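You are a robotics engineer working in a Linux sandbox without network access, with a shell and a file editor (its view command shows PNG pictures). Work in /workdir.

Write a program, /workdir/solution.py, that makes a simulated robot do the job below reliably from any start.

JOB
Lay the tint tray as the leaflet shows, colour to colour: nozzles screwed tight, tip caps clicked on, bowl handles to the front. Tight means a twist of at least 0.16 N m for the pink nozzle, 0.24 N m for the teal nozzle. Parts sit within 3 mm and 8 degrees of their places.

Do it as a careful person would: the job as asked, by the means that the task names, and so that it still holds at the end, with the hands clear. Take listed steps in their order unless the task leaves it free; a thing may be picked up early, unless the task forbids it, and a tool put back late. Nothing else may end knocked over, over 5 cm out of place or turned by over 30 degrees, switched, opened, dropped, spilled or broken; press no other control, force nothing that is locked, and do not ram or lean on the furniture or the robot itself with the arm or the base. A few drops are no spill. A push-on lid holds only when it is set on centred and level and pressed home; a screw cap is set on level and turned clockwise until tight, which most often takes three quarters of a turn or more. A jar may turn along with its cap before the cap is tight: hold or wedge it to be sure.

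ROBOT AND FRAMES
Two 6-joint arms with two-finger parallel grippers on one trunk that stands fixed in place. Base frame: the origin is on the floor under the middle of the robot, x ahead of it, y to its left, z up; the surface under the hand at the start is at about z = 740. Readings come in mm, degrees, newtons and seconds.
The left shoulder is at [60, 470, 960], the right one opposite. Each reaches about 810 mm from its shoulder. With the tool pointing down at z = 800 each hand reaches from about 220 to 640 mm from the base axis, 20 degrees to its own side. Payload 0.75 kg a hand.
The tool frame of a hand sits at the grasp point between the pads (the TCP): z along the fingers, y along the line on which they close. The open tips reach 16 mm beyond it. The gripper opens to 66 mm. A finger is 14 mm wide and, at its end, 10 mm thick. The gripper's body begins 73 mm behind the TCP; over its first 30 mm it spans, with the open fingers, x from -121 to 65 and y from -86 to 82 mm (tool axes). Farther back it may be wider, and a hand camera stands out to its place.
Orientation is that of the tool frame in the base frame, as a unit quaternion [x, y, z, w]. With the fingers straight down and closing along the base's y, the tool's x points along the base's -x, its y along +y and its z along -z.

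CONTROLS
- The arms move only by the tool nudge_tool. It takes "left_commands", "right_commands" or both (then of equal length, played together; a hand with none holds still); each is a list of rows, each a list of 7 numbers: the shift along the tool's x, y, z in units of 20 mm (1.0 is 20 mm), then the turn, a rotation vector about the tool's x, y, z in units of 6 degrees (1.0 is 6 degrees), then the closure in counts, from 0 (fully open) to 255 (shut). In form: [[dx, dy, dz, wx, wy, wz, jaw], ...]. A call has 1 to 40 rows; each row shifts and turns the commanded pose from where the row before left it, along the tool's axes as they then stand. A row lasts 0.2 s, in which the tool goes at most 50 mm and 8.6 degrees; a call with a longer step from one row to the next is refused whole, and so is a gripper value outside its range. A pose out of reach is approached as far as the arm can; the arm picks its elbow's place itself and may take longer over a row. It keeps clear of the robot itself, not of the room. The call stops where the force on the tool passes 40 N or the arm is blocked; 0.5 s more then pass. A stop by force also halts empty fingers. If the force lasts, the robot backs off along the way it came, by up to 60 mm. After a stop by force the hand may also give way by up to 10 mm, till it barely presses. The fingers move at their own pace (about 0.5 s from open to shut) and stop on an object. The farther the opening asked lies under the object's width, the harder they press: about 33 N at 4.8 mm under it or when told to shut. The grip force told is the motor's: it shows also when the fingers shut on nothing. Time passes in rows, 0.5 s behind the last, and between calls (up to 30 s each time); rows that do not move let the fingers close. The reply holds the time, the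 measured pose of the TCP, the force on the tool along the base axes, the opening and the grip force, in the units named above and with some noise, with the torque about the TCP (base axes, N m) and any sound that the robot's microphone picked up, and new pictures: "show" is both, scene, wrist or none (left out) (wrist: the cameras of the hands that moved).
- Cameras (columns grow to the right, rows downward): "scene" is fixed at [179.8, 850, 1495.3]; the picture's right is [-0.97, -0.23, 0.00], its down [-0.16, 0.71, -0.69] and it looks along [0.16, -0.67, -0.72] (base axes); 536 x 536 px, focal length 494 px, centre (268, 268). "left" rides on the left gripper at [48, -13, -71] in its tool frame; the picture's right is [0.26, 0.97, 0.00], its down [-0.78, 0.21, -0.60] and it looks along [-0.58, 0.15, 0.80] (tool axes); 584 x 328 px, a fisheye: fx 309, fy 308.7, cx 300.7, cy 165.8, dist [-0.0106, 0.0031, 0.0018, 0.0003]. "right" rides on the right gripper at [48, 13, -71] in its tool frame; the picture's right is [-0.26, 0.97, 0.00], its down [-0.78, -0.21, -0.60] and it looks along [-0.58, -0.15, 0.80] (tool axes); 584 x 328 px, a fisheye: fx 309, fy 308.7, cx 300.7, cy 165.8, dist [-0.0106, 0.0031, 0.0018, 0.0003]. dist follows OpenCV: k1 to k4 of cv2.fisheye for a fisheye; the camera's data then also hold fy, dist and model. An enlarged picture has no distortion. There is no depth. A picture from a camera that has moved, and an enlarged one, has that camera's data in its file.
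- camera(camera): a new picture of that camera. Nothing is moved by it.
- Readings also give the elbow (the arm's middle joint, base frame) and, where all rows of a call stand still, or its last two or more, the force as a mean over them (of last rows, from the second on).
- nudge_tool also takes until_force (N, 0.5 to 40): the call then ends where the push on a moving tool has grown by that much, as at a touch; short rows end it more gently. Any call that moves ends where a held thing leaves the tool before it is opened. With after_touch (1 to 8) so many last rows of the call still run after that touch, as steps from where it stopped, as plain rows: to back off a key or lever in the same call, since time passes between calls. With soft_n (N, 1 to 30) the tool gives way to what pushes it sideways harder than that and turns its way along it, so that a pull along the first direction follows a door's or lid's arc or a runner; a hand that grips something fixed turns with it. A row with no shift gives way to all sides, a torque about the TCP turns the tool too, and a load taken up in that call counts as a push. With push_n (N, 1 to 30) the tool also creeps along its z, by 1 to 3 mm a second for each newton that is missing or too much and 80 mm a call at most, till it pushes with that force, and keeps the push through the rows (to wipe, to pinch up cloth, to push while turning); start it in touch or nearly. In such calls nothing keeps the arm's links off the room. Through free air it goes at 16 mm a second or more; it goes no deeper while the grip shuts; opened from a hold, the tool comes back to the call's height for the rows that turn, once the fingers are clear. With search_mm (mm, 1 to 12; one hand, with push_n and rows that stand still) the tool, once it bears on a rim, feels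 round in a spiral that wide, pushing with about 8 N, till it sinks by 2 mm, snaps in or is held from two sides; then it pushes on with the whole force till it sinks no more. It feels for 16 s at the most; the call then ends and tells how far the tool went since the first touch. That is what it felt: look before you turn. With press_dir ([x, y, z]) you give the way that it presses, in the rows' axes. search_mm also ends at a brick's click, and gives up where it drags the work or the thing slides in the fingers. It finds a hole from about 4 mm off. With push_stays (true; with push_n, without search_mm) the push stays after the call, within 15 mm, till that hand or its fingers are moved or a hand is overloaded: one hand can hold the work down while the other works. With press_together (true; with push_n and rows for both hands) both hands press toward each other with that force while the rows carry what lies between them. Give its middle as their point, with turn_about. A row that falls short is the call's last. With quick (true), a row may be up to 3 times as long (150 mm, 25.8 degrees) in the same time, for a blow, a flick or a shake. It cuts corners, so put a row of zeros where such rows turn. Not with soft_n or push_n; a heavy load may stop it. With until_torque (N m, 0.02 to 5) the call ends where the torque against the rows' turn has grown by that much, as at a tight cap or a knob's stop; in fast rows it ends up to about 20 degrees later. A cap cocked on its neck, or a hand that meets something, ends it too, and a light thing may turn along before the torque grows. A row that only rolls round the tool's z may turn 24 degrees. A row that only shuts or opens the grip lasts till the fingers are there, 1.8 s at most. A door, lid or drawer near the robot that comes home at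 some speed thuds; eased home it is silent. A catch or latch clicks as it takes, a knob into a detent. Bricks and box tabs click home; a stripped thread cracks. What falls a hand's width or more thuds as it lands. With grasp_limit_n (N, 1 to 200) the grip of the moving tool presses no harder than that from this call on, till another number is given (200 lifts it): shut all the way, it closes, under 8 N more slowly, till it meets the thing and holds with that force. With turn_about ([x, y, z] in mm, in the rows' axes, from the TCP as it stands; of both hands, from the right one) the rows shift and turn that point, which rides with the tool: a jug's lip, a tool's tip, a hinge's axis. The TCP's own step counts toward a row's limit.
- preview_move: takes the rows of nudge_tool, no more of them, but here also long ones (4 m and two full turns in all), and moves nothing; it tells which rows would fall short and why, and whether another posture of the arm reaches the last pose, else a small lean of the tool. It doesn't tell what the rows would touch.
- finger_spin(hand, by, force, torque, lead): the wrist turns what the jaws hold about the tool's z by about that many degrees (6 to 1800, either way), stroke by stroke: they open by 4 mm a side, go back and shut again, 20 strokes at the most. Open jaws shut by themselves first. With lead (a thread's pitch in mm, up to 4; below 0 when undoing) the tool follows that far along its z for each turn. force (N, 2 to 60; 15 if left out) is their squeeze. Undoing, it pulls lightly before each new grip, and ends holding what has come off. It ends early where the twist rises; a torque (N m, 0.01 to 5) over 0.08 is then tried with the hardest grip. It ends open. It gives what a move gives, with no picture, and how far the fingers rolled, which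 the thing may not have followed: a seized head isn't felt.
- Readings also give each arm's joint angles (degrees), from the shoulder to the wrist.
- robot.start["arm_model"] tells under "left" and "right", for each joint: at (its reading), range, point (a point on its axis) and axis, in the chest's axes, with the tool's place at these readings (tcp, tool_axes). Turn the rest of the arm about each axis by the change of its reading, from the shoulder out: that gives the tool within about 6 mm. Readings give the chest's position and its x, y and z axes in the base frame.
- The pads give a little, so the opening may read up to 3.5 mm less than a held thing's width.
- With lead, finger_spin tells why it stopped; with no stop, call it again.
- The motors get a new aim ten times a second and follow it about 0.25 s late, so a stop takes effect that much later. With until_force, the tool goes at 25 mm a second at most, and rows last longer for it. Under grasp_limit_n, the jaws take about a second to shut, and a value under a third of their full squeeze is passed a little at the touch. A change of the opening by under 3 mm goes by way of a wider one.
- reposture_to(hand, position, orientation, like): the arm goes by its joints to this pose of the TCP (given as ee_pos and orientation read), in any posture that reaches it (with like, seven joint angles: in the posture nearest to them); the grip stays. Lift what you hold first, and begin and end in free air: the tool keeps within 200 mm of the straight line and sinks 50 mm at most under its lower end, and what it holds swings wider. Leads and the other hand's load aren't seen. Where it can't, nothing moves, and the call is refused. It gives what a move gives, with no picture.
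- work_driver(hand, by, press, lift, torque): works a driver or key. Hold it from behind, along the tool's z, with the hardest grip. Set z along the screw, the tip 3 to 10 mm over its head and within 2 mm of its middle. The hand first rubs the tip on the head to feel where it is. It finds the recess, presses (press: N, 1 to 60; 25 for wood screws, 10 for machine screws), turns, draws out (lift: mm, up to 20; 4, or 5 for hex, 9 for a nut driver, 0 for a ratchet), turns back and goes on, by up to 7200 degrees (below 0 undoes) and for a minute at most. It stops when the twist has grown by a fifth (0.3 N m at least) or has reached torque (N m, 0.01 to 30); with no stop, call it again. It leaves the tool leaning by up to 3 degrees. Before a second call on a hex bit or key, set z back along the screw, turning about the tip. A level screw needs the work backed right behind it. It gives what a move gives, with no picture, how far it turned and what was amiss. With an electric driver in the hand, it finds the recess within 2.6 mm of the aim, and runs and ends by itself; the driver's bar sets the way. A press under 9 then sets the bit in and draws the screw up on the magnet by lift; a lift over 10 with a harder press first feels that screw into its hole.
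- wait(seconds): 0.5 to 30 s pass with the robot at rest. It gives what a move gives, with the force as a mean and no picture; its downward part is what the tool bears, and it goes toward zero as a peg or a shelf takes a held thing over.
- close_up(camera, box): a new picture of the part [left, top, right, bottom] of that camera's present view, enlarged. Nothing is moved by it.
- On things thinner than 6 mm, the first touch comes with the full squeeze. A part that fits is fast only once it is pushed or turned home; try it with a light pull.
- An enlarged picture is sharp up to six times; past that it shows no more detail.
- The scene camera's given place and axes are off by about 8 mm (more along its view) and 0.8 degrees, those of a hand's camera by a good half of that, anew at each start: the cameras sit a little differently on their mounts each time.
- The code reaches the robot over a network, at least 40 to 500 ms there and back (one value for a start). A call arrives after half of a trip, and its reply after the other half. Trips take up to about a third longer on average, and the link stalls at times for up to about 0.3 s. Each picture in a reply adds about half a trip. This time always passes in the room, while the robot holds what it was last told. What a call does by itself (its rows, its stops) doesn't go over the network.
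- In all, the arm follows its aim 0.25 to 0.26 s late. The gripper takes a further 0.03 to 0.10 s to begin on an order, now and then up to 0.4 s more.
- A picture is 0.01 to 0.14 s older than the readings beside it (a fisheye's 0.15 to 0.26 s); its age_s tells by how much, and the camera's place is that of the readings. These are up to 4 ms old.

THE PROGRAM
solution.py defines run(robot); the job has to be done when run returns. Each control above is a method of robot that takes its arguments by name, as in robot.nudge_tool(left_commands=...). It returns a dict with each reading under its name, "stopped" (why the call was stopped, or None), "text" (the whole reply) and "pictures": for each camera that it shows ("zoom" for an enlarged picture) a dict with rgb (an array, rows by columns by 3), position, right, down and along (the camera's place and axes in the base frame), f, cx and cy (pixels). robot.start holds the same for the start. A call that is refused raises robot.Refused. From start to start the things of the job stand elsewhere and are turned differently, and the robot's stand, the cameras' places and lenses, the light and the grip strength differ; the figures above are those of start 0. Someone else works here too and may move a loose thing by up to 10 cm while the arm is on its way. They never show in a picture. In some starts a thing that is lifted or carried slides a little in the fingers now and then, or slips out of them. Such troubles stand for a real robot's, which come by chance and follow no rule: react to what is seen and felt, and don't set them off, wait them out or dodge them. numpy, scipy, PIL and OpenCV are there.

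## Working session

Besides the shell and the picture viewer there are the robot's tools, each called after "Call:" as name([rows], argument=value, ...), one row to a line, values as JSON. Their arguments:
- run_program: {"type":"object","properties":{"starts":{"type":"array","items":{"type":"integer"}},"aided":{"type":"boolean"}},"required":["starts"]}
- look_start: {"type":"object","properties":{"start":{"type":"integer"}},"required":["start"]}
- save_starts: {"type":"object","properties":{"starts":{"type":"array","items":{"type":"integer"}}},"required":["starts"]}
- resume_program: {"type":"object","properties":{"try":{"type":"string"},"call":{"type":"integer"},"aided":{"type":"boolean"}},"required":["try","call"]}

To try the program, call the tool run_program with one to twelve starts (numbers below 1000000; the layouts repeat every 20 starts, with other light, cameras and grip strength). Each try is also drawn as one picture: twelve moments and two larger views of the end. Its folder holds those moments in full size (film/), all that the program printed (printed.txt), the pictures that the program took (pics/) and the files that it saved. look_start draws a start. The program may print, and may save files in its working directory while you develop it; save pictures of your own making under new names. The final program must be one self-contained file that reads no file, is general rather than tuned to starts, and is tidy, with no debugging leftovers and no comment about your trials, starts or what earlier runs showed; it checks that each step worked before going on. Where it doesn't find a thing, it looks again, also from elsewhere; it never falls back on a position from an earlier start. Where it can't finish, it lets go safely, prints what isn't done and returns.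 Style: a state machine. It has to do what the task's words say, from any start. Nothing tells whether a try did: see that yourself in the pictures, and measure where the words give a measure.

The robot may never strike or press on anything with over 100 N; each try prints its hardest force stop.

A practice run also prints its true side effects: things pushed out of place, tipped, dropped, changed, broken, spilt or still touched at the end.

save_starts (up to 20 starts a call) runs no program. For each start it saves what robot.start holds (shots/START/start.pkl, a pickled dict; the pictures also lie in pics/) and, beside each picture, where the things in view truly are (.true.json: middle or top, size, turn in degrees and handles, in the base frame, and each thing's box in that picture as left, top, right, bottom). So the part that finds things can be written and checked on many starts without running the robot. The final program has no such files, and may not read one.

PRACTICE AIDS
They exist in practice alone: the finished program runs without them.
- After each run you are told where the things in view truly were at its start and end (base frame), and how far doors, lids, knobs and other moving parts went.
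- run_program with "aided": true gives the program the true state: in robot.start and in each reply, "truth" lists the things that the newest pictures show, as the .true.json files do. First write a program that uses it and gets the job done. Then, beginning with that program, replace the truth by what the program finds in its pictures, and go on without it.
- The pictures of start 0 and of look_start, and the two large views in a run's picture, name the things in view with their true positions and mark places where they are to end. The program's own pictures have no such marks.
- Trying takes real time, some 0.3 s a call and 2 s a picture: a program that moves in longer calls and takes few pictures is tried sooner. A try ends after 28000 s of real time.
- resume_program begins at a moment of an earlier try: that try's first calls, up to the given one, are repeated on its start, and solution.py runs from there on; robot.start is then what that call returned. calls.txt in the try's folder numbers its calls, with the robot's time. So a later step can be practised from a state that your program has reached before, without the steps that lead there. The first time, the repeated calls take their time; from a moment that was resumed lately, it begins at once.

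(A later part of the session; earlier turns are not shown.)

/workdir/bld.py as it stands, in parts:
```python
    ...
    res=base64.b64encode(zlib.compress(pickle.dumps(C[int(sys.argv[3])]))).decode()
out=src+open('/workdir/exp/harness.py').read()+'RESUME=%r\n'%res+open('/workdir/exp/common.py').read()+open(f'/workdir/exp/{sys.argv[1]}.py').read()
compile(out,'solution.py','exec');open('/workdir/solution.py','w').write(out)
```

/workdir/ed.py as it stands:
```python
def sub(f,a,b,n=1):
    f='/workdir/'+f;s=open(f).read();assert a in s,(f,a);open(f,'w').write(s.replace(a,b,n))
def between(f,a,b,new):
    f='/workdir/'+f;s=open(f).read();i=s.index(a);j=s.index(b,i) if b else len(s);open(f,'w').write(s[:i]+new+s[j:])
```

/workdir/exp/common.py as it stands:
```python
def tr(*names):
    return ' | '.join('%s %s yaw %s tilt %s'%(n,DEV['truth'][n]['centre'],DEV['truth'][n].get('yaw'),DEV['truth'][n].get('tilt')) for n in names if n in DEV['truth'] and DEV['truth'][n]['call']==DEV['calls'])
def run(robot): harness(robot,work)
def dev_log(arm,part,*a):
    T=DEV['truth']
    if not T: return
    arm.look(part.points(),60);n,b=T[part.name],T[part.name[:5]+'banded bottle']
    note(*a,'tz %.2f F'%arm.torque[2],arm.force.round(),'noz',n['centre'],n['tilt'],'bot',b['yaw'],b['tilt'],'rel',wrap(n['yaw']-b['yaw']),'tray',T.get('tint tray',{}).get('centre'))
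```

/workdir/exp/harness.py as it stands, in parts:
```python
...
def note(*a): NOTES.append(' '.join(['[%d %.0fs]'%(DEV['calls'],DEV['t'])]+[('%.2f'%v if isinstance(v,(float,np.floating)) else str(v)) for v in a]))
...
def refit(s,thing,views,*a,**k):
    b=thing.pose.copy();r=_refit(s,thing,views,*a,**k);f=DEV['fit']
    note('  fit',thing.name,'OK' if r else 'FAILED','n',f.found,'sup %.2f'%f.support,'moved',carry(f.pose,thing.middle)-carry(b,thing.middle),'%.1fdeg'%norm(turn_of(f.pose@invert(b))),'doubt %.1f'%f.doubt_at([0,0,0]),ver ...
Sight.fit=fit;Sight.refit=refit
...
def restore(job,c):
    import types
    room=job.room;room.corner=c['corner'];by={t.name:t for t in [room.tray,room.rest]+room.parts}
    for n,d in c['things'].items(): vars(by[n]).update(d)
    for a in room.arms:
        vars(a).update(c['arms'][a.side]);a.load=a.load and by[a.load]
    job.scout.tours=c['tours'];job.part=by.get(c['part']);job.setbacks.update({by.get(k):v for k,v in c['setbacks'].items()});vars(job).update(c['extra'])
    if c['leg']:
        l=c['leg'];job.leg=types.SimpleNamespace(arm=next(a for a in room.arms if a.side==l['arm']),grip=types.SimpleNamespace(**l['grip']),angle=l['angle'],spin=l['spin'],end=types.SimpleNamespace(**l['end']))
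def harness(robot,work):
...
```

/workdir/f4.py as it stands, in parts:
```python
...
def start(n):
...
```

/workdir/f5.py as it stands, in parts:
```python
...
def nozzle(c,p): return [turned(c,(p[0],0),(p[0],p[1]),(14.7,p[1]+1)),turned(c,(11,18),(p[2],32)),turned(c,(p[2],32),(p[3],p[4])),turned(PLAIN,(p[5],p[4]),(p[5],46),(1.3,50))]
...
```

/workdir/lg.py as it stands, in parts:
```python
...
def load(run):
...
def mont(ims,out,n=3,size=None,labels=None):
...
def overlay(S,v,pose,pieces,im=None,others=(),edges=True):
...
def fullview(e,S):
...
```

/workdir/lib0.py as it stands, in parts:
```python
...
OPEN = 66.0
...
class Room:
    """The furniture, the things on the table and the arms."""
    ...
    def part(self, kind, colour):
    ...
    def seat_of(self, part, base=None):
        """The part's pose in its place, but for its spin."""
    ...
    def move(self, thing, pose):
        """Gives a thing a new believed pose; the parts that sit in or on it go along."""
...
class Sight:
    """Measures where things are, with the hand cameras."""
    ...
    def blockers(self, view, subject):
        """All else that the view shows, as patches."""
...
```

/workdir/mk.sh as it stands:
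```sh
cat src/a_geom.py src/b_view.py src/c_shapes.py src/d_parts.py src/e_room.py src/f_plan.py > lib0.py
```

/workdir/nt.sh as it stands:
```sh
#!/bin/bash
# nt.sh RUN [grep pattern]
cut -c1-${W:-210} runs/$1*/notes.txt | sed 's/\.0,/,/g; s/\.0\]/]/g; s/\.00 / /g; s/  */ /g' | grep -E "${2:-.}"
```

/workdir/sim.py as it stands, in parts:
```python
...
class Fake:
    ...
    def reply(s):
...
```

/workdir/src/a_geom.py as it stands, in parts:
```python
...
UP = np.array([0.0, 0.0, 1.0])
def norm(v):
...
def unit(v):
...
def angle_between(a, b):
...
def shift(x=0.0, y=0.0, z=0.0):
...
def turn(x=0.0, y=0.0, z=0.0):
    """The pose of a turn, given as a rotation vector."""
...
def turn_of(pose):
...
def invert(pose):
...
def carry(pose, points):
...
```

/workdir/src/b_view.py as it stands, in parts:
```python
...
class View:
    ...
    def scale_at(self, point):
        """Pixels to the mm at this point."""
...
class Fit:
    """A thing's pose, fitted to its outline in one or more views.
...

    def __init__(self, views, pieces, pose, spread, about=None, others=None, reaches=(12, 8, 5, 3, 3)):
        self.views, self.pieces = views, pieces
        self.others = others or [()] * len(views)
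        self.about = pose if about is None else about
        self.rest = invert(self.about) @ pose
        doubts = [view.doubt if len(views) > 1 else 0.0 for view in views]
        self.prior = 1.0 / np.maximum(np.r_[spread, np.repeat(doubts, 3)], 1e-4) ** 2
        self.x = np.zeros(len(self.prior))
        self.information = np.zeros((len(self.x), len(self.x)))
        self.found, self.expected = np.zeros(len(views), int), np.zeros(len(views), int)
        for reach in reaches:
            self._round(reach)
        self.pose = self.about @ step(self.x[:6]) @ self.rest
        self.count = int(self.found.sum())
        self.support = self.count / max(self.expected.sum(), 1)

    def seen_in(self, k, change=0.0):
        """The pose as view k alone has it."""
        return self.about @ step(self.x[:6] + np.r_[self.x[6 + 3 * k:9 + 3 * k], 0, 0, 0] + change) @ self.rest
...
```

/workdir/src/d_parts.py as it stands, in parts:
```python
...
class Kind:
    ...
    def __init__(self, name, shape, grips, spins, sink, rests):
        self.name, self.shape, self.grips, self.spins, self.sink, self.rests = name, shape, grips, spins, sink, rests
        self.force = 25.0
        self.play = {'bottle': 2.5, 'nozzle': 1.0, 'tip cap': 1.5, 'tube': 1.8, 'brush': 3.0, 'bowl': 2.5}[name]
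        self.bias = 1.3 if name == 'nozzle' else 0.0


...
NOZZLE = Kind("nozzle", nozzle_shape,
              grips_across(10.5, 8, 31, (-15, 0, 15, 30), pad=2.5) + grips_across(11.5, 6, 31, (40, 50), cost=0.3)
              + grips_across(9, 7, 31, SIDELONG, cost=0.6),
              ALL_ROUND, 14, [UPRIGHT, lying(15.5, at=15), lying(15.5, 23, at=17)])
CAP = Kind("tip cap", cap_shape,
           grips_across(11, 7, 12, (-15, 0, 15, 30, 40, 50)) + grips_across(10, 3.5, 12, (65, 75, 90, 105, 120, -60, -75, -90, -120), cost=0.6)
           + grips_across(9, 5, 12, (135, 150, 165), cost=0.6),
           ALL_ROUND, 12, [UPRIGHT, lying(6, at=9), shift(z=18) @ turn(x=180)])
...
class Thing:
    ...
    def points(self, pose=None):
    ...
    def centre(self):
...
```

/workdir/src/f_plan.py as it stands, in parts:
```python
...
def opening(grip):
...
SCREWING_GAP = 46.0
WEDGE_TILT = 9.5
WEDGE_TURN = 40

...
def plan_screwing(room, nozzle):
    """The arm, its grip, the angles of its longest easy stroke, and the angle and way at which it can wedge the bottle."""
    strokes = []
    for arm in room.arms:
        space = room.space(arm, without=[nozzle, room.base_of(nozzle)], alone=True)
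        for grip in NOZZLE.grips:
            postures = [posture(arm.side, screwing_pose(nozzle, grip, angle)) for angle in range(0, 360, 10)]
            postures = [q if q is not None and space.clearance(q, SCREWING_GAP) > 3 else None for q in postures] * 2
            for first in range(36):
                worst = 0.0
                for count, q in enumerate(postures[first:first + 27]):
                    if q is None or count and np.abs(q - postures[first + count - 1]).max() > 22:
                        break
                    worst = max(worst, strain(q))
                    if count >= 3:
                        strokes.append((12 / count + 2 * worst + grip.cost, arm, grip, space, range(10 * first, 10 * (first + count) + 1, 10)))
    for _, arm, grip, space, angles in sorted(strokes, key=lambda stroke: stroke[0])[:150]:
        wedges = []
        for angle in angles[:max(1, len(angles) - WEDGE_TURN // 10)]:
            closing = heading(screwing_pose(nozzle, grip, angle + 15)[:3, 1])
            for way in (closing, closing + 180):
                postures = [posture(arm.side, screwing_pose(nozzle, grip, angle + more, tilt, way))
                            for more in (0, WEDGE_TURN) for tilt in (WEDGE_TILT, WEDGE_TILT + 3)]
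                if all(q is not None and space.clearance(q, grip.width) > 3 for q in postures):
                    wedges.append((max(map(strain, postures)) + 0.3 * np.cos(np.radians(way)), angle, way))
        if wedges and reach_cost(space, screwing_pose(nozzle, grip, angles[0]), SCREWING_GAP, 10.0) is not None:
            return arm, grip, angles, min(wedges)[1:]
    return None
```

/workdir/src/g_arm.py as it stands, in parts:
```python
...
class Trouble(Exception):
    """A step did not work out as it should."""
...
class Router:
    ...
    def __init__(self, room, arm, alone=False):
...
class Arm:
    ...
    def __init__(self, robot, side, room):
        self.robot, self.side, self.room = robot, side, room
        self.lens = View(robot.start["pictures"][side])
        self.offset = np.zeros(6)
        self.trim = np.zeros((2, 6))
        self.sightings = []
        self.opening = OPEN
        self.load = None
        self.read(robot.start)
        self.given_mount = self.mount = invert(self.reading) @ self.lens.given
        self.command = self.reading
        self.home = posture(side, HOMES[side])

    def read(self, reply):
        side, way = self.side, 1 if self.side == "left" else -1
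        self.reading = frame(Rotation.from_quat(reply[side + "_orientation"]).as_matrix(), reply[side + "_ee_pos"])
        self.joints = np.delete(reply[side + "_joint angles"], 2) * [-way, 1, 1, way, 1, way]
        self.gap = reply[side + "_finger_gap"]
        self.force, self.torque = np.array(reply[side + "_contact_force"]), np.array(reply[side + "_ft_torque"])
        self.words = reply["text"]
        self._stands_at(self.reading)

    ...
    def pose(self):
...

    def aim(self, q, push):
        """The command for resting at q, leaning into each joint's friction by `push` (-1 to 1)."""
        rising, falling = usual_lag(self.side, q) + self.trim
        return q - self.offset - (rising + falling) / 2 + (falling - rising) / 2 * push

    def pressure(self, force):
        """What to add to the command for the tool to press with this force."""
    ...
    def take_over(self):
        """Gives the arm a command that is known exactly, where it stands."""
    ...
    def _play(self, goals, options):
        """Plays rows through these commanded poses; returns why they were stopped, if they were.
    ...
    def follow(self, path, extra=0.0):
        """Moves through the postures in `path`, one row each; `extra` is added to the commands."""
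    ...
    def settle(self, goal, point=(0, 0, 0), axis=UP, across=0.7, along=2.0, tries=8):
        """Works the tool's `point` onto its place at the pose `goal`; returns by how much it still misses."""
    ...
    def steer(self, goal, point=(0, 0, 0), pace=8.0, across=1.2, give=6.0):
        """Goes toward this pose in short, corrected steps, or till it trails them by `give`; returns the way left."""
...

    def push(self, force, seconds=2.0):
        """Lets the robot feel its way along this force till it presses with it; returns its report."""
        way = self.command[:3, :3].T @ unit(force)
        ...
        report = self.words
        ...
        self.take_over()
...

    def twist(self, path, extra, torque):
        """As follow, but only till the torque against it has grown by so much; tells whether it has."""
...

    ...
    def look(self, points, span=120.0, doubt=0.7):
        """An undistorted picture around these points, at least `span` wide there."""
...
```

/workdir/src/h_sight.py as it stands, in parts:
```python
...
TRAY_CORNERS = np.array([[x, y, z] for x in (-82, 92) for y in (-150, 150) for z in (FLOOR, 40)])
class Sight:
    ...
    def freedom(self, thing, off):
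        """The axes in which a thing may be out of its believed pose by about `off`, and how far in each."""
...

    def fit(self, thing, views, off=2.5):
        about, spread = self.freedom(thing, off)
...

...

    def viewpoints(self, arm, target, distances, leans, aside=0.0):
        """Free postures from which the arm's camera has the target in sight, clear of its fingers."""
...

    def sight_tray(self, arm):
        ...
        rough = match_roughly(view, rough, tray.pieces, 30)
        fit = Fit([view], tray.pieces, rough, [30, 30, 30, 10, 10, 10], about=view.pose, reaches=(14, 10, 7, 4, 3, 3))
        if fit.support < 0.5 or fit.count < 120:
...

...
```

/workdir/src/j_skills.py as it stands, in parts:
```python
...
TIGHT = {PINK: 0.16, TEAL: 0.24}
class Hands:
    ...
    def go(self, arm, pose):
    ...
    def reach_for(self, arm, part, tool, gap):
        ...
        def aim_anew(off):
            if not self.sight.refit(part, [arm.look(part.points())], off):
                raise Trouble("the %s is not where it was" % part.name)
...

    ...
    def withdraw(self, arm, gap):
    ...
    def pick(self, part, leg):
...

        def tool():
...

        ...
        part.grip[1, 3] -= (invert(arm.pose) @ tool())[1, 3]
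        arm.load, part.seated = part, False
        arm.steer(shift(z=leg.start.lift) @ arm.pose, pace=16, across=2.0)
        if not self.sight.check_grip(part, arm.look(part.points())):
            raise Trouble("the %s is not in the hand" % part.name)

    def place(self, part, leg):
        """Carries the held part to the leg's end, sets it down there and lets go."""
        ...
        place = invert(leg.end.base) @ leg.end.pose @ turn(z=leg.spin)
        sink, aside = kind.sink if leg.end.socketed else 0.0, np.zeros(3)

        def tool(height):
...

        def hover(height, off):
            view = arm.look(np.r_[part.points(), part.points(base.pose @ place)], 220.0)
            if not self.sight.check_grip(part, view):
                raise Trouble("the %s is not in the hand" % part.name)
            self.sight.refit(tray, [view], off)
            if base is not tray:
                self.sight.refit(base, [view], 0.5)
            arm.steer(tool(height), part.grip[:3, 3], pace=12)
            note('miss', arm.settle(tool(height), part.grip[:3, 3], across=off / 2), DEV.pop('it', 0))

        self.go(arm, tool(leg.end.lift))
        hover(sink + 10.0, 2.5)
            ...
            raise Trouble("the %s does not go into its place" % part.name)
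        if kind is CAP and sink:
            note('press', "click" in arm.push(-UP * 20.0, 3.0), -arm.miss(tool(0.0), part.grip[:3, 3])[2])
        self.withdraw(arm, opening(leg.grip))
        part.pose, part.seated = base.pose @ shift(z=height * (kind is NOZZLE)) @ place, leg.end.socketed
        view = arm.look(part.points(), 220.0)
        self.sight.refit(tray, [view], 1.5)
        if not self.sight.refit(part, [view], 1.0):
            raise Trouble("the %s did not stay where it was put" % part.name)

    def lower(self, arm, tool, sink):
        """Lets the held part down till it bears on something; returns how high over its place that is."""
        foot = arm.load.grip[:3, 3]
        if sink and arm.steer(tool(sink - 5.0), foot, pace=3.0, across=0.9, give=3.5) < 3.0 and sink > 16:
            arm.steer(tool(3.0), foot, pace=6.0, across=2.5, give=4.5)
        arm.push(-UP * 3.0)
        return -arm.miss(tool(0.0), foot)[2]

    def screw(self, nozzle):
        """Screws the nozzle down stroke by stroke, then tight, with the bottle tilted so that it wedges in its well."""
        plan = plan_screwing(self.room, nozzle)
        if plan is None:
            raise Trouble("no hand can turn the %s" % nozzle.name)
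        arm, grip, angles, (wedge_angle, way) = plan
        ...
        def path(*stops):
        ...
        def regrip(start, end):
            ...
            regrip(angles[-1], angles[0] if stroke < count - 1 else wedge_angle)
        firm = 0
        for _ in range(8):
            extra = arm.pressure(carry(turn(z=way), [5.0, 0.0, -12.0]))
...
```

Call:
run_program(starts=[4,2], aided=true)

```text
start 4: the program ran to its end; ended at 949 s after 525 calls; force stops 0; side effects: none; picture: runs/030_start4/film.png
truly, at the start (base frame, mm): tint tray middle [325.0, 210.0, 766.0], turned -90.0 degrees; pink colour bowl middle [509.0, 491.0, 766.0], turned -21.0 degrees; pink banded bottle middle [582.0, -71.0, 797.0], turned -148.0 degrees; pink tint tube middle [242.0, -83.0, 750.0], turned -3.0 degrees; pink colour brush middle [507.0, 257.0, 753.0], turned 176.0 degrees; teal colour bowl middle [322.0, 515.0, 766.0], turned -88.0 degrees; teal banded bottle middle [631.0, 69.0, 797.0], turned -119.0 degrees; teal tint tube middle [327.0, -42.0, 750.0], turned -5.0 degrees; teal colour brush middle [558.0, 223.0, 753.0], turned 176.0 degrees; pink nozzle middle [499.0, 67.0, 765.0], turned -85.0 degrees; pink tip cap middle [438.0, 20.0, 749.0], turned -93.0 degrees; teal nozzle middle [423.0, -35.0, 765.0], turned -58.0 degrees; teal tip cap middle [475.0, -23.0, 749.0], turned -105.0 degrees; brush rest middle [533.0, 240.0, 745.0], turned -95.0 degrees; tint tray leaflet middle [723.0, 409.0, 873.0], turned -86.0 degrees
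truly, at the end (base frame, mm): tint tray middle [325.0, 210.0, 766.0], turned -90.0 degrees; pink colour bowl middle [509.0, 491.0, 766.0], turned -21.0 degrees; pink banded bottle middle [387.0, 246.0, 804.0], turned -35.0 degrees; pink tint tube middle [242.0, -83.0, 750.0], turned -3.0 degrees; pink colour brush middle [507.0, 257.0, 753.0], turned 176.0 degrees; teal colour bowl middle [322.0, 515.0, 766.0], turned -88.0 degrees; teal banded bottle middle [387.0, 175.0, 804.0], turned -51.0 degrees; teal tint tube middle [327.0, -42.0, 750.0], turned -5.0 degrees; teal colour brush middle [558.0, 223.0, 753.0], turned 176.0 degrees; pink nozzle middle [387.0, 246.0, 872.0], turned -104.0 degrees; pink tip cap middle [387.0, 246.0, 895.0], turned -79.0 degrees; teal nozzle middle [387.0, 175.0, 872.0], turned 110.0 degrees; teal tip cap middle [475.0, -23.0, 749.0], turned -105.0 degrees; brush rest middle [533.0, 240.0, 745.0], turned -95.0 degrees; tint tray leaflet middle [723.0, 409.0, 873.0], turned -86.0 degrees
truly, parts that move: pink mailer right inner wall turns from 90 (shut) to 0 (open) degrees: -0 at the start, -0 to -0 on the way, -0 at the end; pink mailer right wall top turns from 90 (shut) to 0 (open) degrees: -0 at the start, -0 to -0 on the way, -0 at the end
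the pink tip cap did not stay where it was put

start 2: the program ran to its end; ended at 545 s after 286 calls; force stops 0; side effects: lay nozzle teal is still touched; picture: runs/030_start2/film.png
truly, at the start (base frame, mm): tint tray middle [353.0, 56.0, 766.0], turned -88.0 degrees; pink colour bowl middle [538.0, 395.0, 766.0], turned -15.0 degrees; pink banded bottle middle [594.0, -240.0, 797.0], turned 135.0 degrees; pink tint tube middle [287.0, -200.0, 750.0], turned 15.0 degrees; pink colour brush middle [543.0, 132.0, 753.0], turned 170.0 degrees; teal colour bowl middle [350.0, 356.0, 766.0], turned 30.0 degrees; teal banded bottle middle [543.0, -64.0, 797.0], turned 90.0 degrees; teal tint tube middle [373.0, -198.0, 750.0], turned 3.0 degrees; teal colour brush middle [590.0, 93.0, 753.0], turned 170.0 degrees; pink nozzle middle [569.0, -128.0, 765.0], turned -122.0 degrees; pink tip cap middle [464.0, -188.0, 749.0], turned 100.0 degrees; teal nozzle middle [503.0, -142.0, 765.0], turned 171.0 degrees; teal tip cap middle [528.0, -192.0, 749.0], turned -59.0 degrees; brush rest middle [567.0, 112.0, 745.0], turned -100.0 degrees
truly, at the end (base frame, mm): tint tray middle [352.0, 56.0, 766.0], turned -88.0 degrees; pink colour bowl middle [538.0, 395.0, 766.0], turned -15.0 degrees; pink banded bottle middle [413.0, 94.0, 804.0], turned 147.0 degrees; pink tint tube middle [287.0, -200.0, 750.0], turned 15.0 degrees; pink colour brush middle [543.0, 132.0, 753.0], turned 170.0 degrees; teal colour bowl middle [350.0, 356.0, 766.0], turned 30.0 degrees; teal banded bottle middle [416.0, 21.0, 804.0], turned 107.0 degrees; teal tint tube middle [373.0, -198.0, 750.0], turned 3.0 degrees; teal colour brush middle [590.0, 93.0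, 753.0], turned 170.0 degrees; pink nozzle middle [413.0, 94.0, 872.0], turned -149.0 degrees; pink tip cap middle [464.0, -188.0, 749.0], turned 100.0 degrees; teal nozzle middle [506.0, -139.0, 796.0], turned 171.0 degrees; teal tip cap middle [528.0, -192.0, 749.0], turned -59.0 degrees; brush rest middle [567.0, 112.0, 745.0], turned -100.0 degrees; pink mailer right front ear middle [305.0, 712.0, 741.0], turned to -0.0 degrees (shut 90.0, open 0.0); pink mailer right inner wall middle [385.0, 634.0, 741.0], turned to -0.0 degrees (shut 90.0, open 0.0)
truly, parts that move: pink mailer right front ear turns from 90 (shut) to 0 (open) degrees: -0 at the start, -0 to -0 on the way, -0 at the end; pink mailer right inner wall turns from 90 (shut) to 0 (open) degrees: -0 at the start, -0 to -0 on the way, -0 at the end; pink mailer right wall top turns from 90 (shut) to 0 (open) degrees: -0 at the start, -0 to -0 on the way, -0 at the end
the teal nozzle is not in the hand
```

```bash
cd /workdir && W=190 ./nt.sh 030_start4 | grep -v "cand\|  find\| find " | awk 'NR>3' | grep -v "fit tray OK\|STATE choose\|CHECKPOINT\|STATE plan\|pushed\|taken" | sed -n '1,200p' | grep -n "" | sed -n '28,150p' | cut -d: -f2-
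```

```text
[141 277s] miss [-0.14 0.17 1.36] 3
[150 287s] HOP 0 0 height 0.01
[157 294s] fit teal bottle OK n [42] sup 0.72 moved [ 0.12 -0.25 -0.45] 0.2deg doubt 0.9 err [ 2.48 -2.03 0.11] tilt true 0 mine 0.1
[157 294s] PLAN pink nozzle [('left', 0, 45, 2.3)]
[157 294s] STATE pick pink nozzle
[160 311s] fit pink nozzle OK n [72] sup 1 moved [-0.37 -1.33 -0.03] 0.1deg doubt 0.4 err [ 0.96 -3.56 0.33] tilt true 0 mine 0.1
[164 314s] fit pink nozzle OK n [61] sup 0.95 moved [ 1.23 -0.99 -0.04] 0.1deg doubt 0.4 err [ 2.2 -4.55 0.28] tilt true 0 mine 0.2
[171 321s] miss [0.6 0.02 0.26] 21
[172 322s] gap 30.20
[177 327s] fit pink nozzle OK n [47] sup 0.89 moved [-0.68 0.38 0.07] 0.2deg doubt 0.3 err [ 1.32 -2.69 0.62] tilt true 1 mine 0.7
[177 327s] STATE place pink nozzle
[180 337s] fit pink nozzle OK n [24] sup 1 moved [ 0.14 -0.05 0.01] 0.2deg doubt 0.4 err [ 2.97 -2.06 -0.18] tilt true 0 mine 0.4
[180 337s] fit pink bottle FAILED n [0] sup 0 moved [-0. 0. 0.] 0.0deg doubt 0.8 err [ 3.36 -1.75 0.27] tilt true 0 mine 0.3
[182 340s] miss [ 0.31 -0.61 -0.09] 6
[183 340s] fit pink nozzle OK n [23] sup 1 moved [ 0.05 -0.04 -0. ] 0.1deg doubt 0.4 err [ 2.83 -2.26 -0.88] tilt true 1 mine 0.4
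[183 340s] fit pink bottle FAILED n [0] sup 0 moved [-0. -0. 0.] 0.0deg doubt 0.8 err [ 2.78 -1.64 0.39] tilt true 0 mine 0.5
[192 349s] miss [ 0.33 -0.45 1.33] 9
[199 358s] HOP 0 0 height 13.99
[202 360s] fit pink nozzle OK n [23] sup 1 moved [ 0.05 -0.03 -0.01] 0.1deg doubt 0.4 err [ 3.01 -2.25 -0.23] tilt true 1 mine 0.4
[202 360s] fit pink bottle FAILED n [0] sup 0 moved [-0. 0. 0.] 0.0deg doubt 0.8 err [ 2.86 -1.95 0.73] tilt true 0 mine 0.6
[203 362s] miss [-0.23 0.01 -1.44] 6
[215 375s] HOP 1 0 height 13.05
[218 378s] fit pink nozzle OK n [23] sup 1 moved [ 0.05 -0.01 -0.01] 0.1deg doubt 0.4 err [ 3.08 -2. -0.64] tilt true 1 mine 0.6
[218 378s] fit pink bottle FAILED n [0] sup 0 moved [-0. 0. 0.] 0.0deg doubt 0.8 err [ 2.85 -2.03 0.88] tilt true 0 mine 0.7
[220 380s] miss [-0.21 0.09 0.42] 12
[225 387s] HOP -1 0 height 5.40
[231 392s] fit pink nozzle OK n [18] sup 1 moved [1.89 0.3 0.1 ] 0.2deg doubt 0.7 err [ 2.71 -2.25 0.61] tilt true 0 mine 0.4
[231 392s] STATE screw pink nozzle
[231 392s] SCREW left 1 range(250, 511, 10) 280 155.00
[233 401s] fit pink nozzle OK n [28] sup 1 moved [ 0.24 0.4 -0.08] 0.8deg doubt 1.1 err [ 2.95 -1.86 0.53] tilt true 0 mine 0.4
[237 404s] fit pink nozzle OK n [27] sup 0.96 moved [ 0.25 -0.65 -0.4 ] 0.1deg doubt 0.8 err [ 3.2 -2.5 0.13] tilt true 0 mine 0.4
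[239 407s] miss [ 0.15 0.07 -0.33] 11
[240 408s] gap 30.10
[242 417s] stroke tz 0.06 F [ 6. -5. 3.] noz [387, 245, 876] 0 bot 145 0 rel 34 tray [325, 210, 766]
[248 431s] gap 30.40
[250 440s] stroke tz 0.01 F [ 3. -1. 1.] noz [387, 245, 874] 1 bot 136 1 rel 143 tray [325, 210, 766]
[254 452s] gap 30.10
[256 461s] stroke tz -0.04 F [ 8. -6. 1.] noz [387, 246, 873] 0 bot 61 0 rel -42 tray [325, 210, 766]
[261 474s] gap 30.10
[263 477s] wedged tz 0.03 F [13. -6. 9.] noz [370, 253, 874] 9 bot 61 9 rel -42 tray [325, 210, 766]
[265 486s] twisted False 38.76 tz 0.26 F [-3. 2. 17.] noz [372, 253, 874] 9 bot 42 9 rel -62 tray [325, 210, 766]
[270 494s] gap 30.10
[272 497s] wedged tz 0.07 F [12. -7. 13.] noz [371, 254, 874] 9 bot 42 9 rel -62 tray [325, 210, 766]
[274 504s] twisted False 39.52 tz 0.13 F [-3. 2. 17.] noz [372, 252, 874] 9 bot 11 9 rel -70 tray [325, 210, 766]
[279 513s] gap 30.10
[281 516s] wedged tz 0.07 F [12. -8. 11.] noz [370, 254, 874] 10 bot 11 10 rel -70 tray [325, 210, 766]
[283 524s] twisted False 39.45 tz 0.19 F [-3. 2. 17.] noz [371, 251, 874] 9 bot -27 9 rel -69 tray [325, 210, 766]
[289 533s] gap 29.80
[291 536s] wedged tz 0.02 F [12. -9. 10.] noz [371, 254, 874] 9 bot -27 9 rel -69 tray [325, 210, 766]
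[292 539s] text: stopped in row 5 (left hand): the torque grew by the amount asked; the commanded pose is now the measured one
[294 540s] twisted True 6.83 tz 0.02 F [-4. 3. -0.] noz [372, 253, 874] 9 bot -34 9 rel -69 tray [325, 210, 766]
[299 547s] gap 30.00
[301 550s] wedged tz 0.07 F [12. -6. 9.] noz [372, 254, 874] 9 bot -33 9 rel -69 tray [325, 210, 766]
[302 552s] text: stopped in row 4 (left hand): the torque grew by the amount asked; the commanded pose is now the measured one
[304 552s] twisted True 4.80 tz -0.05 F [-4. 4. 0.] noz [371, 252, 874] 9 bot -37 9 rel -69 tray [325, 210, 766]
[311 561s] fit pink bottle OK n [13] sup 1 moved [0.7 0.68 0.03] 0.2deg doubt 1.1 err [ 2.27 -1.28 1.05] tilt true 0 mine 0.3
[311 561s] fit pink nozzle OK n [14] sup 0.93 moved [-1.42 -0.04 -0.01] 0.2deg doubt 0.8 err [ 2.97 -1.55 1.02] tilt true 0 mine 0.9
[311 561s] screwed 2 -0.03
[311 561s] PLAN teal nozzle [('left', 0, 0, 2.2)]
[311 561s] STATE pick teal nozzle
[314 577s] fit teal nozzle OK n [67] sup 0.92 moved [-0.68 -0.87 0.75] 0.1deg doubt 0.4 err [ 0.57 -3.07 1.22] tilt true 0 mine 0.1
[318 581s] fit teal nozzle OK n [53] sup 0.83 moved [-0.11 -0.32 -0.51] 0.2deg doubt 0.4 err [ 0.46 -3.39 0.71] tilt true 0 mine 0.2
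[323 586s] miss [0.52 0.26 0.06] 15
[324 587s] gap 30.00
[330 592s] fit teal nozzle OK n [45] sup 0.80 moved [ 0.24 0.07 -0. ] 0.1deg doubt 0.3 err [ 0.66 -2.59 0.28] tilt true 1 mine 1.4
[330 592s] STATE place teal nozzle
[333 602s] fit teal nozzle OK n [22] sup 1 moved [-0.01 -0.02 0.03] 0.0deg doubt 0.4 err [ 2.08 -1.74 -0.81] tilt true 1 mine 0.6
[333 602s] fit teal bottle FAILED n [0] sup 0 moved [-0. 0. -0.] 0.0deg doubt 0.8 err [ 2.57 -1.7 0.53] tilt true 0 mine 0.5
[335 605s] miss [-0.15 -0.38 0.97] 7
[336 605s] fit teal nozzle OK n [20] sup 1 moved [ 0.01 -0.02 0.02] 0.1deg doubt 0.4 err [ 2.36 -2.1 -0.44] tilt true 1 mine 0.5
[336 605s] fit teal bottle FAILED n [0] sup 0 moved [-0. 0. -0.] 0.0deg doubt 0.8 err [ 2.35 -1.51 0.33] tilt true 0 mine 0.5
[337 607s] miss [-0.27 0.13 -0.55] 1
[345 616s] HOP 0 0 height 12.95
[348 619s] fit teal nozzle OK n [19] sup 1 moved [ 0.03 -0. 0.02] 0.0deg doubt 0.4 err [ 2.68 -2.32 -0.44] tilt true 1 mine 0.5
[348 619s] fit teal bottle FAILED n [0] sup 0 moved [-0. 0. -0.] 0.0deg doubt 0.8 err [ 2.62 -1.84 0.38] tilt true 0 mine 0.5
[352 623s] miss [ 0.02 -0.38 -0.52] 10
[362 635s] HOP 1 0 height 13.01
[365 637s] fit teal nozzle OK n [19] sup 1 moved [ 0.02 -0.02 0.02] 0.1deg doubt 0.4 err [ 2.82 -2.25 -0.66] tilt true 1 mine 0.4
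[365 637s] fit teal bottle FAILED n [0] sup 0 moved [-0. 0. -0.] 0.0deg doubt 0.8 err [ 1.59 -1.76 0.38] tilt true 0 mine 0.4
[366 639s] miss [-0.1 0.07 -0.21] 9
[372 646s] HOP -1 0 height 5.44
[378 652s] fit teal nozzle OK n [17] sup 1 moved [ 0.97 -0.23 0.07] 0.1deg doubt 0.7 err [ 2.53 -2.45 0.07] tilt true 0 mine 0.2
[378 652s] STATE screw teal nozzle
[378 652s] SCREW left 1 range(250, 511, 10) 270 165.00
[380 662s] fit teal nozzle OK n [33] sup 0.89 moved [0.15 0.16 0.73] 0.7deg doubt 0.9 err [ 2.68 -2.29 0.81] tilt true 0 mine 0.5
[384 666s] fit teal nozzle OK n [40] sup 1 moved [-0.24 -0.6 -0.35] 0.5deg doubt 0.7 err [ 2.43 -2.89 0.46] tilt true 0 mine 0.7
[388 670s] miss [-0.33 0.55 -0.06] 14
[389 672s] gap 30.30
[391 680s] stroke tz 0.07 F [ 9. -8. 5.] noz [387, 173, 876] 1 bot -55 1 rel -97 tray [325, 210, 766]
[397 695s] gap 29.90
[399 703s] stroke tz 0.13 F [ 4. -2. 1.] noz [387, 173, 874] 0 bot -59 0 rel 8 tray [325, 210, 766]
[403 715s] gap 30.30
[405 724s] stroke tz 0.01 F [ 8. -8. 2.] noz [387, 173, 873] 0 bot -138 0 rel -173 tray [325, 210, 766]
[410 736s] gap 30.20
[412 739s] wedged tz 0.14 F [11. -7. 11.] noz [369, 178, 874] 9 bot -137 9 rel -174 tray [325, 210, 766]
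[414 748s] twisted False 39.76 tz 0.05 F [-6. 7. 14.] noz [369, 176, 874] 9 bot -153 9 rel 164 tray [325, 210, 766]
[419 756s] gap 29.80
[421 759s] wedged tz 0.09 F [11. -7. 12.] noz [369, 179, 874] 9 bot -154 9 rel 164 tray [325, 210, 766]
[423 767s] twisted False 38.72 tz 0.19 F [ 3. -3. 18.] noz [369, 176, 874] 9 bot 172 9 rel 160 tray [325, 210, 766]
[429 776s] gap 30.30
[431 779s] wedged tz -0.02 F [11. -8. 12.] noz [368, 179, 874] 10 bot 172 10 rel 161 tray [325, 210, 766]
[433 787s] twisted False 39.60 tz 0.10 F [-1. 2. 16.] noz [370, 177, 873] 9 bot 134 9 rel 161 tray [325, 210, 766]
[438 796s] gap 29.90
[440 798s] wedged tz 0.01 F [13. -9. 10.] noz [369, 179, 874] 10 bot 134 10 rel 161 tray [325, 210, 766]
[442 806s] twisted False 39.50 tz 0.01 F [-6. 6. 13.] noz [370, 178, 874] 9 bot 96 9 rel 161 tray [325, 210, 766]
[448 816s] gap 30.20
[450 818s] wedged tz 0.05 F [ 13. -10. 8.] noz [369, 179, 874] 9 bot 95 9 rel 161 tray [325, 210, 766]
[452 827s] twisted False 39.12 tz 0.08 F [-4. 4. 16.] noz [369, 176, 874] 9 bot 60 9 rel 161 tray [325, 210, 766]
[457 835s] gap 29.70
[459 838s] wedged tz 0.10 F [12. -8. 12.] noz [370, 179, 874] 9 bot 60 9 rel 161 tray [325, 210, 766]
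[461 848s] twisted False 39.28 tz 0.03 F [-5. 5. 14.] noz [370, 177, 873] 9 bot 22 9 rel 160 tray [325, 210, 766]
[466 856s] gap 30.30
[468 858s] wedged tz 0.04 F [11. -8. 11.] noz [369, 179, 874] 9 bot 22 9 rel 161 tray [325, 210, 766]
[470 867s] twisted False 39.73 tz 0.08 F [-3. 4. 16.] noz [369, 175, 874] 9 bot -14 9 rel 161 tray [325, 210, 766]
[475 875s] gap 30.00
[477 877s] wedged tz 0.01 F [ 12. -10. 8.] noz [369, 179, 874] 9 bot -14 9 rel 160 tray [325, 210, 766]
[479 886s] twisted False 39.03 tz 0.12 F [ 1. -1. 15.] noz [370, 177, 873] 9 bot -52 9 rel 161 tray [325, 210, 766]
[485 896s] gap 29.50
[491 901s] fit teal bottle OK n [10] sup 0.71 moved [0.05 0.33 0.01] 0.1deg doubt 1.1 err [ 2.63 -2.5 0.58] tilt true 0 mine 0.1
[491 901s] fit teal nozzle OK n [13] sup 0.81 moved [-0.31 0.41 0.11] 0.0deg doubt 0.8 err [ 3.26 -2.6 0.68] tilt true 0 mine 0.9
[491 901s] screwed 0 0.11
[491 901s] PLAN pink tip cap [('left', 2, 105, 2.0)]
[491 901s] STATE pick pink tip cap
```

```bash
cd /workdir && W=190 ./nt.sh 030_start4 | sed -n '/PLAN pink tip cap/,$p' | grep -v "STATE\|fit tray OK"; echo; W=170 ./nt.sh 030_start2 "HOP|twisted|screwed|TROUBLE|PLAN|FAILED|calibrated|corner|teal nozzle (OK|FAIL)"
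```

```text
[491 901s] PLAN pink tip cap [('left', 2, 105, 2.0)]
[493 911s] fit pink tip cap OK n [38] sup 1 moved [ 0.19 -1.59 -0.57] 0.2deg doubt 0.9 err [ 1.15 -4.05 -0.19] tilt true 0 mine 0.2
[497 914s] fit pink tip cap OK n [35] sup 1 moved [ 0.41 -0.56 -0.73] 0.1deg doubt 0.8 err [ 1.56 -4.61 -0.93] tilt true 0 mine 0.3
[501 918s] miss [0.58 0.04 0.1 ] 16
[502 920s] gap 11.60
[507 924s] fit pink tip cap OK n [21] sup 0.62 moved [ 0.1 -0.32 0.25] 0.1deg doubt 0.3 err [ 1.36 -3.23 -1. ] tilt true 1 mine 0.4
[507 924s] CHECKPOINT picked pink tip cap
[509 929s] fit pink tip cap OK n [10] sup 0.71 moved [ 0.04 0.06 -0.01] 0.0deg doubt 0.5 err [ 3.61 -1.77 -1.65] tilt true 2 mine 1.1
[509 929s] fit pink nozzle OK n [13] sup 0.81 moved [-0.21 0.29 -0.04] 0.0deg doubt 0.6 err [ 3.83 -2.15 0.47] tilt true 0 mine 0.9
[510 930s] miss [-0.15 0.2 -0.96] 5
[511 930s] fit pink tip cap OK n [10] sup 0.77 moved [-0.02 -0.06 0.01] 0.0deg doubt 0.5 err [ 3.58 -2.3 -1.68] tilt true 1 mine 0.4
[511 930s] fit pink nozzle OK n [12] sup 0.75 moved [-0.18 0.32 -0.05] 0.0deg doubt 0.6 err [ 3.81 -2.22 -0.22] tilt true 0 mine 0.8
[512 932s] miss [ 0.23 -0.18 0.06] 1
[516 938s] pushed [ 4.8 -2.1 9.1] [393.55 242.39 905.74]
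[517 938s] taken [-4.8 2.9 -3.4] [393.36 242.3 905.94]
[517 938s] HOP 0 0 height 0.15
[518 942s] text: heard: snap
[518 942s] pushed [ 2.1 -1.7 26.2] [403.24 235.27 905.1 ]
[519 943s] taken [-4.4 2.3 -3.1] [403.33 235.4 905.4 ]
[519 943s] press False -0.40
[525 949s] fit pink tip cap FAILED n [6] sup 1 moved [-0.31 -0.3 -0.03] 0.0deg doubt 1.1 err [ 4.82 -1.67 -1. ] tilt true 0 mine 0.8
[525 949s] TROUBLE the pink tip cap did not stay where it was put
[525 949s] END cpu 68

[19 43s] calibrated left 7 [-0.11 -0.11 0.35 -0.69 -0.8 -1.83] err [0.22 0.68 0. ] tilt true 0 mine 0.0
[25 54s] corner 10 [ 232.22 -316.32]
[40 92s] calibrated right 7 [-0.48 0.19 -0.2 -1.65 -0.22 0.58] err [1.08 1.14 0. ] tilt true 0 mine 0.0
[61 149s] PLAN pink bottle [('right', 6, 255, 3.4)]
[101 231s] HOP 0 0 height 0.24
[108 238s] PLAN teal bottle [('right', 0, 345, 1.9)]
[161 307s] HOP 0 0 height 0.21
[167 313s] PLAN pink nozzle [('right', 3, 150, 3.1)]
[193 362s] HOP 0 0 height 6.13
[242 476s] twisted False 38.86 tz 0.23 F [-3. 6. 15.] noz [395, 98, 874] 9 bot 153 9 rel 71 tray [352, 55, 766]
[252 491s] twisted True 4.61 tz -0.10 F [-6. 7. 0.] noz [396, 99, 874] 9 bot 152 9 rel 68 tray [352, 55, 766]
[262 508s] twisted True 13.32 tz -0.04 F [-2. 2. 1.] noz [395, 97, 874] 9 bot 147 9 rel 64 tray [352, 56, 766]
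[269 516s] screwed 2 0.04
[269 516s] PLAN teal nozzle [('right', 0, 345, 2.5)]
[272 531s] fit teal nozzle OK n [69] sup 0.97 moved [-0.04 -0.08 -0.05] 0.4deg doubt 0.4 err [ 1.7 1.7 -0.72] tilt true 0 mine 0.4
[277 535s] fit teal nozzle OK n [49] sup 0.84 moved [ 0.17 0.32 -0.38] 0.2deg doubt 0.5 err [ 1.87 2.02 -1.1 ] tilt true 0 mine 0.2
[286 544s] fit teal nozzle FAILED n [17] sup 0.30 moved [ 0.58 0.64 -0.13] 0.1deg doubt 0.4 err [-0.2 1.28 -1.1 ] tilt true 1 mine 0.5
[286 544s] TROUBLE the teal nozzle is not in the hand
```

```bash
cd /workdir && export OMP_NUM_THREADS=1 OPENBLAS_NUM_THREADS=1 && cat > ov.py <<'E'
"""ov.py OUT SIZE COLS RUN calls... RUN calls...: views with the fitted outlines (negative call: plain)"""
import sys,numpy as np,cv2,lib0 as S
from lg import *
room=S.Room();by={t.name:t for t in [room.tray,room.rest]+room.parts};ims=[];want=[]
for a in sys.argv[4:]:
    if 'start' in a: L=load(a);continue
    n=int(a);want.append(n)
    e=next(e for e in L if e['tag']=='view' and e['n']==abs(n));v=fullview(e,S);im=v.rgb.copy()
    for k,d in e['state']['things'].items(): vars(by[k]).update(d)
    if n>0:
        for f in L:
            if f['tag']=='fit' and n in f['views']:
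                t=by[f['name']];overlay(S,v,f['pose'],t.pieces,im,S.Sight(room).blockers(v,t))
    ims.append(im)
mont(ims,'pics/'+sys.argv[1]+'.png',int(sys.argv[3]),int(sys.argv[2]),want)
E
python ov.py t 400 3 030_start2 277 286 030_start4 183 507 511 525
```

```text
(no output)
```

View /workdir/pics/t.png

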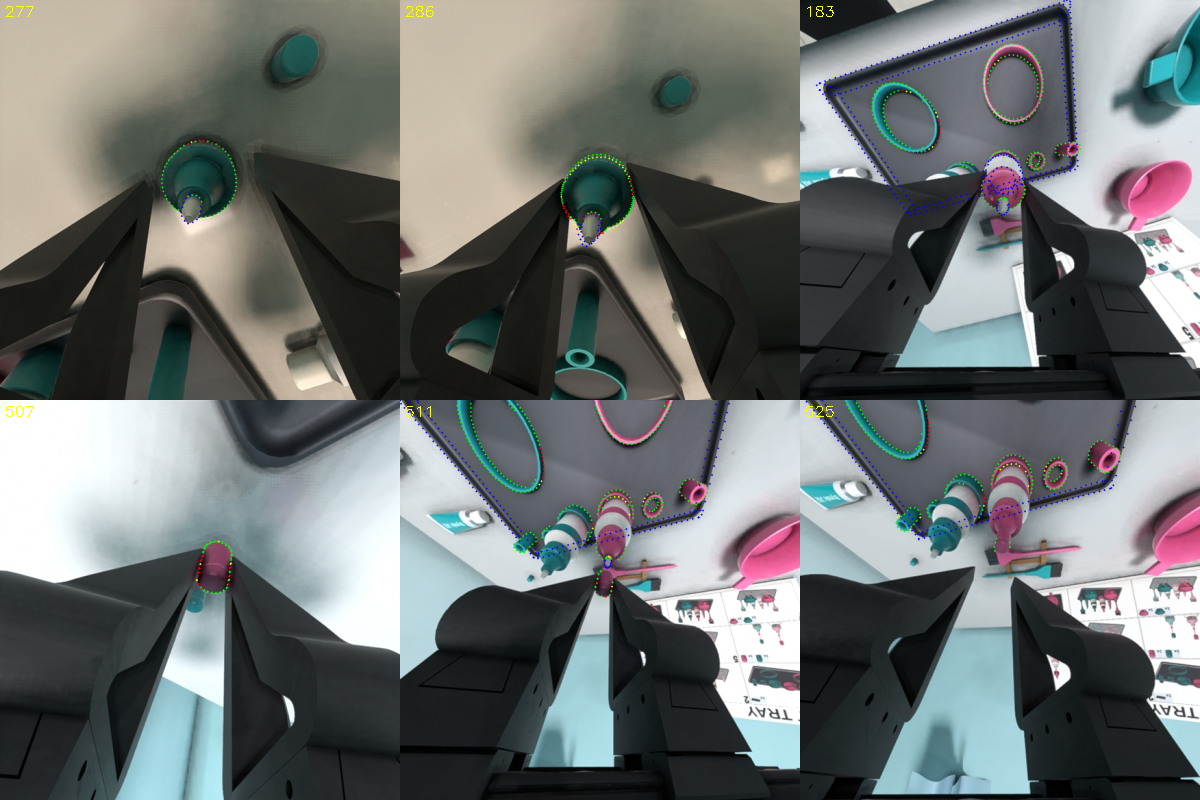

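```bash
cd /workdir && export OMP_NUM_THREADS=1 OPENBLAS_NUM_THREADS=1 && python - <<'E'
from ed import *
# --- fits
sub('src/b_view.py','''    def __init__(self, views, pieces, pose, spread, about=None, others=None, reaches=(12, 8, 5, 3, 3)):''','''    def __init__(self, views, pieces, pose, spread, about, reaches, others=None, start=None):''')
sub('src/b_view.py','''        self.about = pose if about is None else about
        self.rest = invert(self.about) @ pose
''','''        self.about, self.rest = about, invert(about) @ pose
''')
sub('src/b_view.py','''        self.x = np.zeros(len(self.prior))
''','''        self.x = np.zeros(len(self.prior)) if start is None else start.x
''')
sub('src/b_view.py','''        self.support = self.count / max(self.expected.sum(), 1)
''','''        self.support = self.count / max(self.expected.sum(), 1)
        self.good = self.count >= 10 and self.support >= 0.4
        self.denied = self.expected.sum() >= 16 and self.support < 0.3
''')
between('src/h_sight.py','    def fit(self, thing','    def viewpoints(','''    def fit(self, thing, views, off=2.5, start=None):
        about, spread = self.freedom(thing, off)
        first = float(np.clip(2.0 * off * max(view.scale_at(thing.centre()) for view in views), 8, 36))
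        reaches = [3.0] * 3 if start else np.geomspace(first, 3.0, 5).round().tolist() + [3.0]
        return Fit(views, thing.pieces, thing.pose, spread, about, reaches, [self.blockers(view, thing) for view in views], start)

    def refit(self, thing, views, off=2.5, start=None):
        """Fits the thing to the views, and takes that for its pose if the fit is good."""
        fit = self.fit(thing, views, off, start)
        if fit.good:
            if thing.grip is not None:
                thing.grip = thing.grip @ invert(thing.pose) @ fit.pose
            self.room.move(thing, fit.pose)
        return fit

    def follow_grip(self, part, view):
        """Follows a held part where it has slid in the fingers; else hardly moves it along the line of sight."""
        fits = [self.fit(part, [view], off) for off in (2.5, 6.0)]
        fit = fits[fits[1].count > 1.15 * fits[0].count + 3]
        slid = norm(carry(fit.pose, part.middle) - part.centre()) > 3.0 or angle_between(fit.pose[:3, 2], part.pose[:3, 2]) > 5
        return self.refit(part, [view], 4.0 if slid else 0.25, start=fit)

''')
sub('src/h_sight.py','about=view.pose, reaches=(14, 10, 7, 4, 3, 3))','view.pose, (14, 10, 7, 4, 3, 3))')
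# --- sounds
sub('src/g_arm.py','''        self.words = reply["text"]
''','''        self.snaps += "snap" in reply["text"]
''')
sub('src/g_arm.py','''        self.opening = OPEN
''','''        self.opening, self.snaps = OPEN, 0
''')
between('src/g_arm.py','    def push(self','    def twist(','''    def push(self, force):
        """Lets the robot feel its way along this force till it presses with it."""
        way = self.command[:3, :3].T @ unit(force)
        self._play([self.command] * 10, {"push_n": norm(force), "press_dir": way.tolist()})
        note('pushed', self.force, self.pose[:3, 3])
        self.take_over()

''')
f='src/j_skills.py'
sub(f,'if not self.sight.refit(part, [arm.look(part.points())], off):','if not self.sight.refit(part, [arm.look(part.points())], off).good:')
sub(f,'''        arm.load, part.seated = part, False
''','''        arm.load, arm.hold, part.seated = part, arm.gap, False
''')
sub('src/g_arm.py','        self.load = None\n','        self.load, self.hold = None, 0.0\n')
between(f,'        if not self.sight.check_grip(part, arm.look(part.points())):','    def place(','''        self.check_grip(arm, arm.look(part.points()))

    def check_grip(self, arm, view):
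        if not arm.holds():
            raise Trouble("the %s has slipped out of the fingers" % arm.load.name)
        self.sight.follow_grip(arm.load, view)

''')
sub('src/g_arm.py','''    def aim(self, q, push):''','''    def holds(self):
        """Whether the fingers still have the load between them."""
        return self.load is not None and self.gap > 0.45 * self.hold

    def aim(self, q, push):''')
between(f,'        def hover(height, off):','        self.go(arm, tool(leg.end.lift))','''        def hover(height, off):
            view = arm.look(np.r_[part.points(), part.points(base.pose @ place)], 110.0)
            self.check_grip(arm, view)
            if off > 1 or base is tray:
                self.find_tray(arm, off)
            self.sight.refit(base, [view], 0.5)
            arm.steer(tool(height), part.grip[:3, 3], pace=12)
            note('miss', arm.settle(tool(height), part.grip[:3, 3], across=off / 2), DEV.pop('it', 0))

''')
between(f,'''        if kind is CAP and sink:''','    def lower(','''        if kind is CAP and sink:
            self.click_on(arm, snaps)
        self.withdraw(arm, opening(leg.grip))
        part.pose, part.seated = base.pose @ shift(z=height * (kind is NOZZLE)) @ place, leg.end.socketed
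        self.find_tray(arm, 1.5)
        if self.sight.refit(part, [arm.look(part.points())], 1.0).denied:
            raise Trouble("the %s did not stay where it was put" % part.name)

    def find_tray(self, arm, off):
        """Brings the tray's pose up to date, where the hand camera has it in sight."""
        tray = self.room.tray
        if self.sight.refit(tray, [arm.look(carry(tray.pose, TRAY_CORNERS))], off).denied:
            raise Trouble("the tray is not where it was")

    def click_on(self, arm, snaps):
        for force in (9.0, 15.0, 22.0):
            if arm.snaps == snaps:
                arm.push(-UP * force)
        if arm.snaps == snaps:
            raise Trouble("the %s does not click on" % arm.load.name)

''')
sub(f,'''        sink, aside = kind.sink if leg.end.socketed else 0.0, np.zeros(3)
''','''        sink, aside, snaps = kind.sink if leg.end.socketed else 0.0, np.zeros(3), arm.snaps
''')
between(f,'        firm = 0\n',None,'''        firm, level = 0, 0
        for stroke in range(10):
            tilt, side, down = WEDGES[level]
            extra = arm.pressure(carry(turn(z=way), [side, 0.0, -down]))
            arm.follow(path(*[(wedge_angle, part, way) for part in np.linspace(1, tilt, 8)]), extra)
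            dev_log(arm, nozzle, 'wedged')
            before = arm.pose
            stopped = arm.twist(path(*[(wedge_angle + more, tilt, way) for more in range(2, WEDGE_TURN + 1, 2)]), extra, TIGHT[nozzle.colour] + 0.08)
            went = norm(turn_of(arm.pose @ invert(before)))
            dev_log(arm, nozzle, 'twisted', level, stopped, went)
            arm.follow(path(*[(wedge_angle + went, part, way) for part in np.linspace(tilt, 0, 6)]), arm.pressure(-UP * 5.0))
            firm, level = firm + stopped, min(level + (not stopped and stroke > 0), len(WEDGES) - 1)
            if firm == 2:
                break
            regrip(wedge_angle + went, wedge_angle)
        self.withdraw(arm, SCREWING_GAP)
        self.find_tray(arm, 2.5)
        self.sight.refit(nozzle, [arm.look(nozzle.points())], 1.0)
        note('screwed', firm, nozzle.pose[2, 3] - self.room.seat_of(nozzle)[2, 3])
        if firm < 2:
            raise Trouble("the %s does not get tight" % nozzle.name)
''')
sub('src/f_plan.py','WEDGE_TILT = 9.5\n','#          tilt, force to the side, force downward\nWEDGES = ((10.0, 5.0, 12.0), (11.5, 6.0, 15.0), (13.0, 7.0, 17.0), (14.5, 8.0, 19.0))\n')
sub('src/f_plan.py','for tilt in (WEDGE_TILT, WEDGE_TILT + 3)]','for tilt, _, _ in WEDGES[::3]]')
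sub('src/d_parts.py',"self.bias = 1.3 if","self.bias = 0.5 if")
sub('exp/harness.py',"'OK' if r else 'FAILED'","'OK' if r.good else 'DENIED' if r.denied else 'weak'")
sub('exp/harness.py',"    for a in room.arms:\n        vars(a).update(c['arms'][a.side])","    for a in room.arms:\n        vars(a).update(c['arms'][a.side])")
E
python bld.py z1 030_start4
```

```text
60 choose None
83 picked pink bottle
110 choose pink bottle
134 picked teal bottle
157 choose teal bottle
177 picked pink nozzle
231 choose pink nozzle
311 choose pink nozzle
330 picked teal nozzle
378 choose teal nozzle
491 choose teal nozzle
507 picked pink tip cap
```

```bash
cd /workdir && python bld.py z1 030_start4 378
```

```text
(no output)
```

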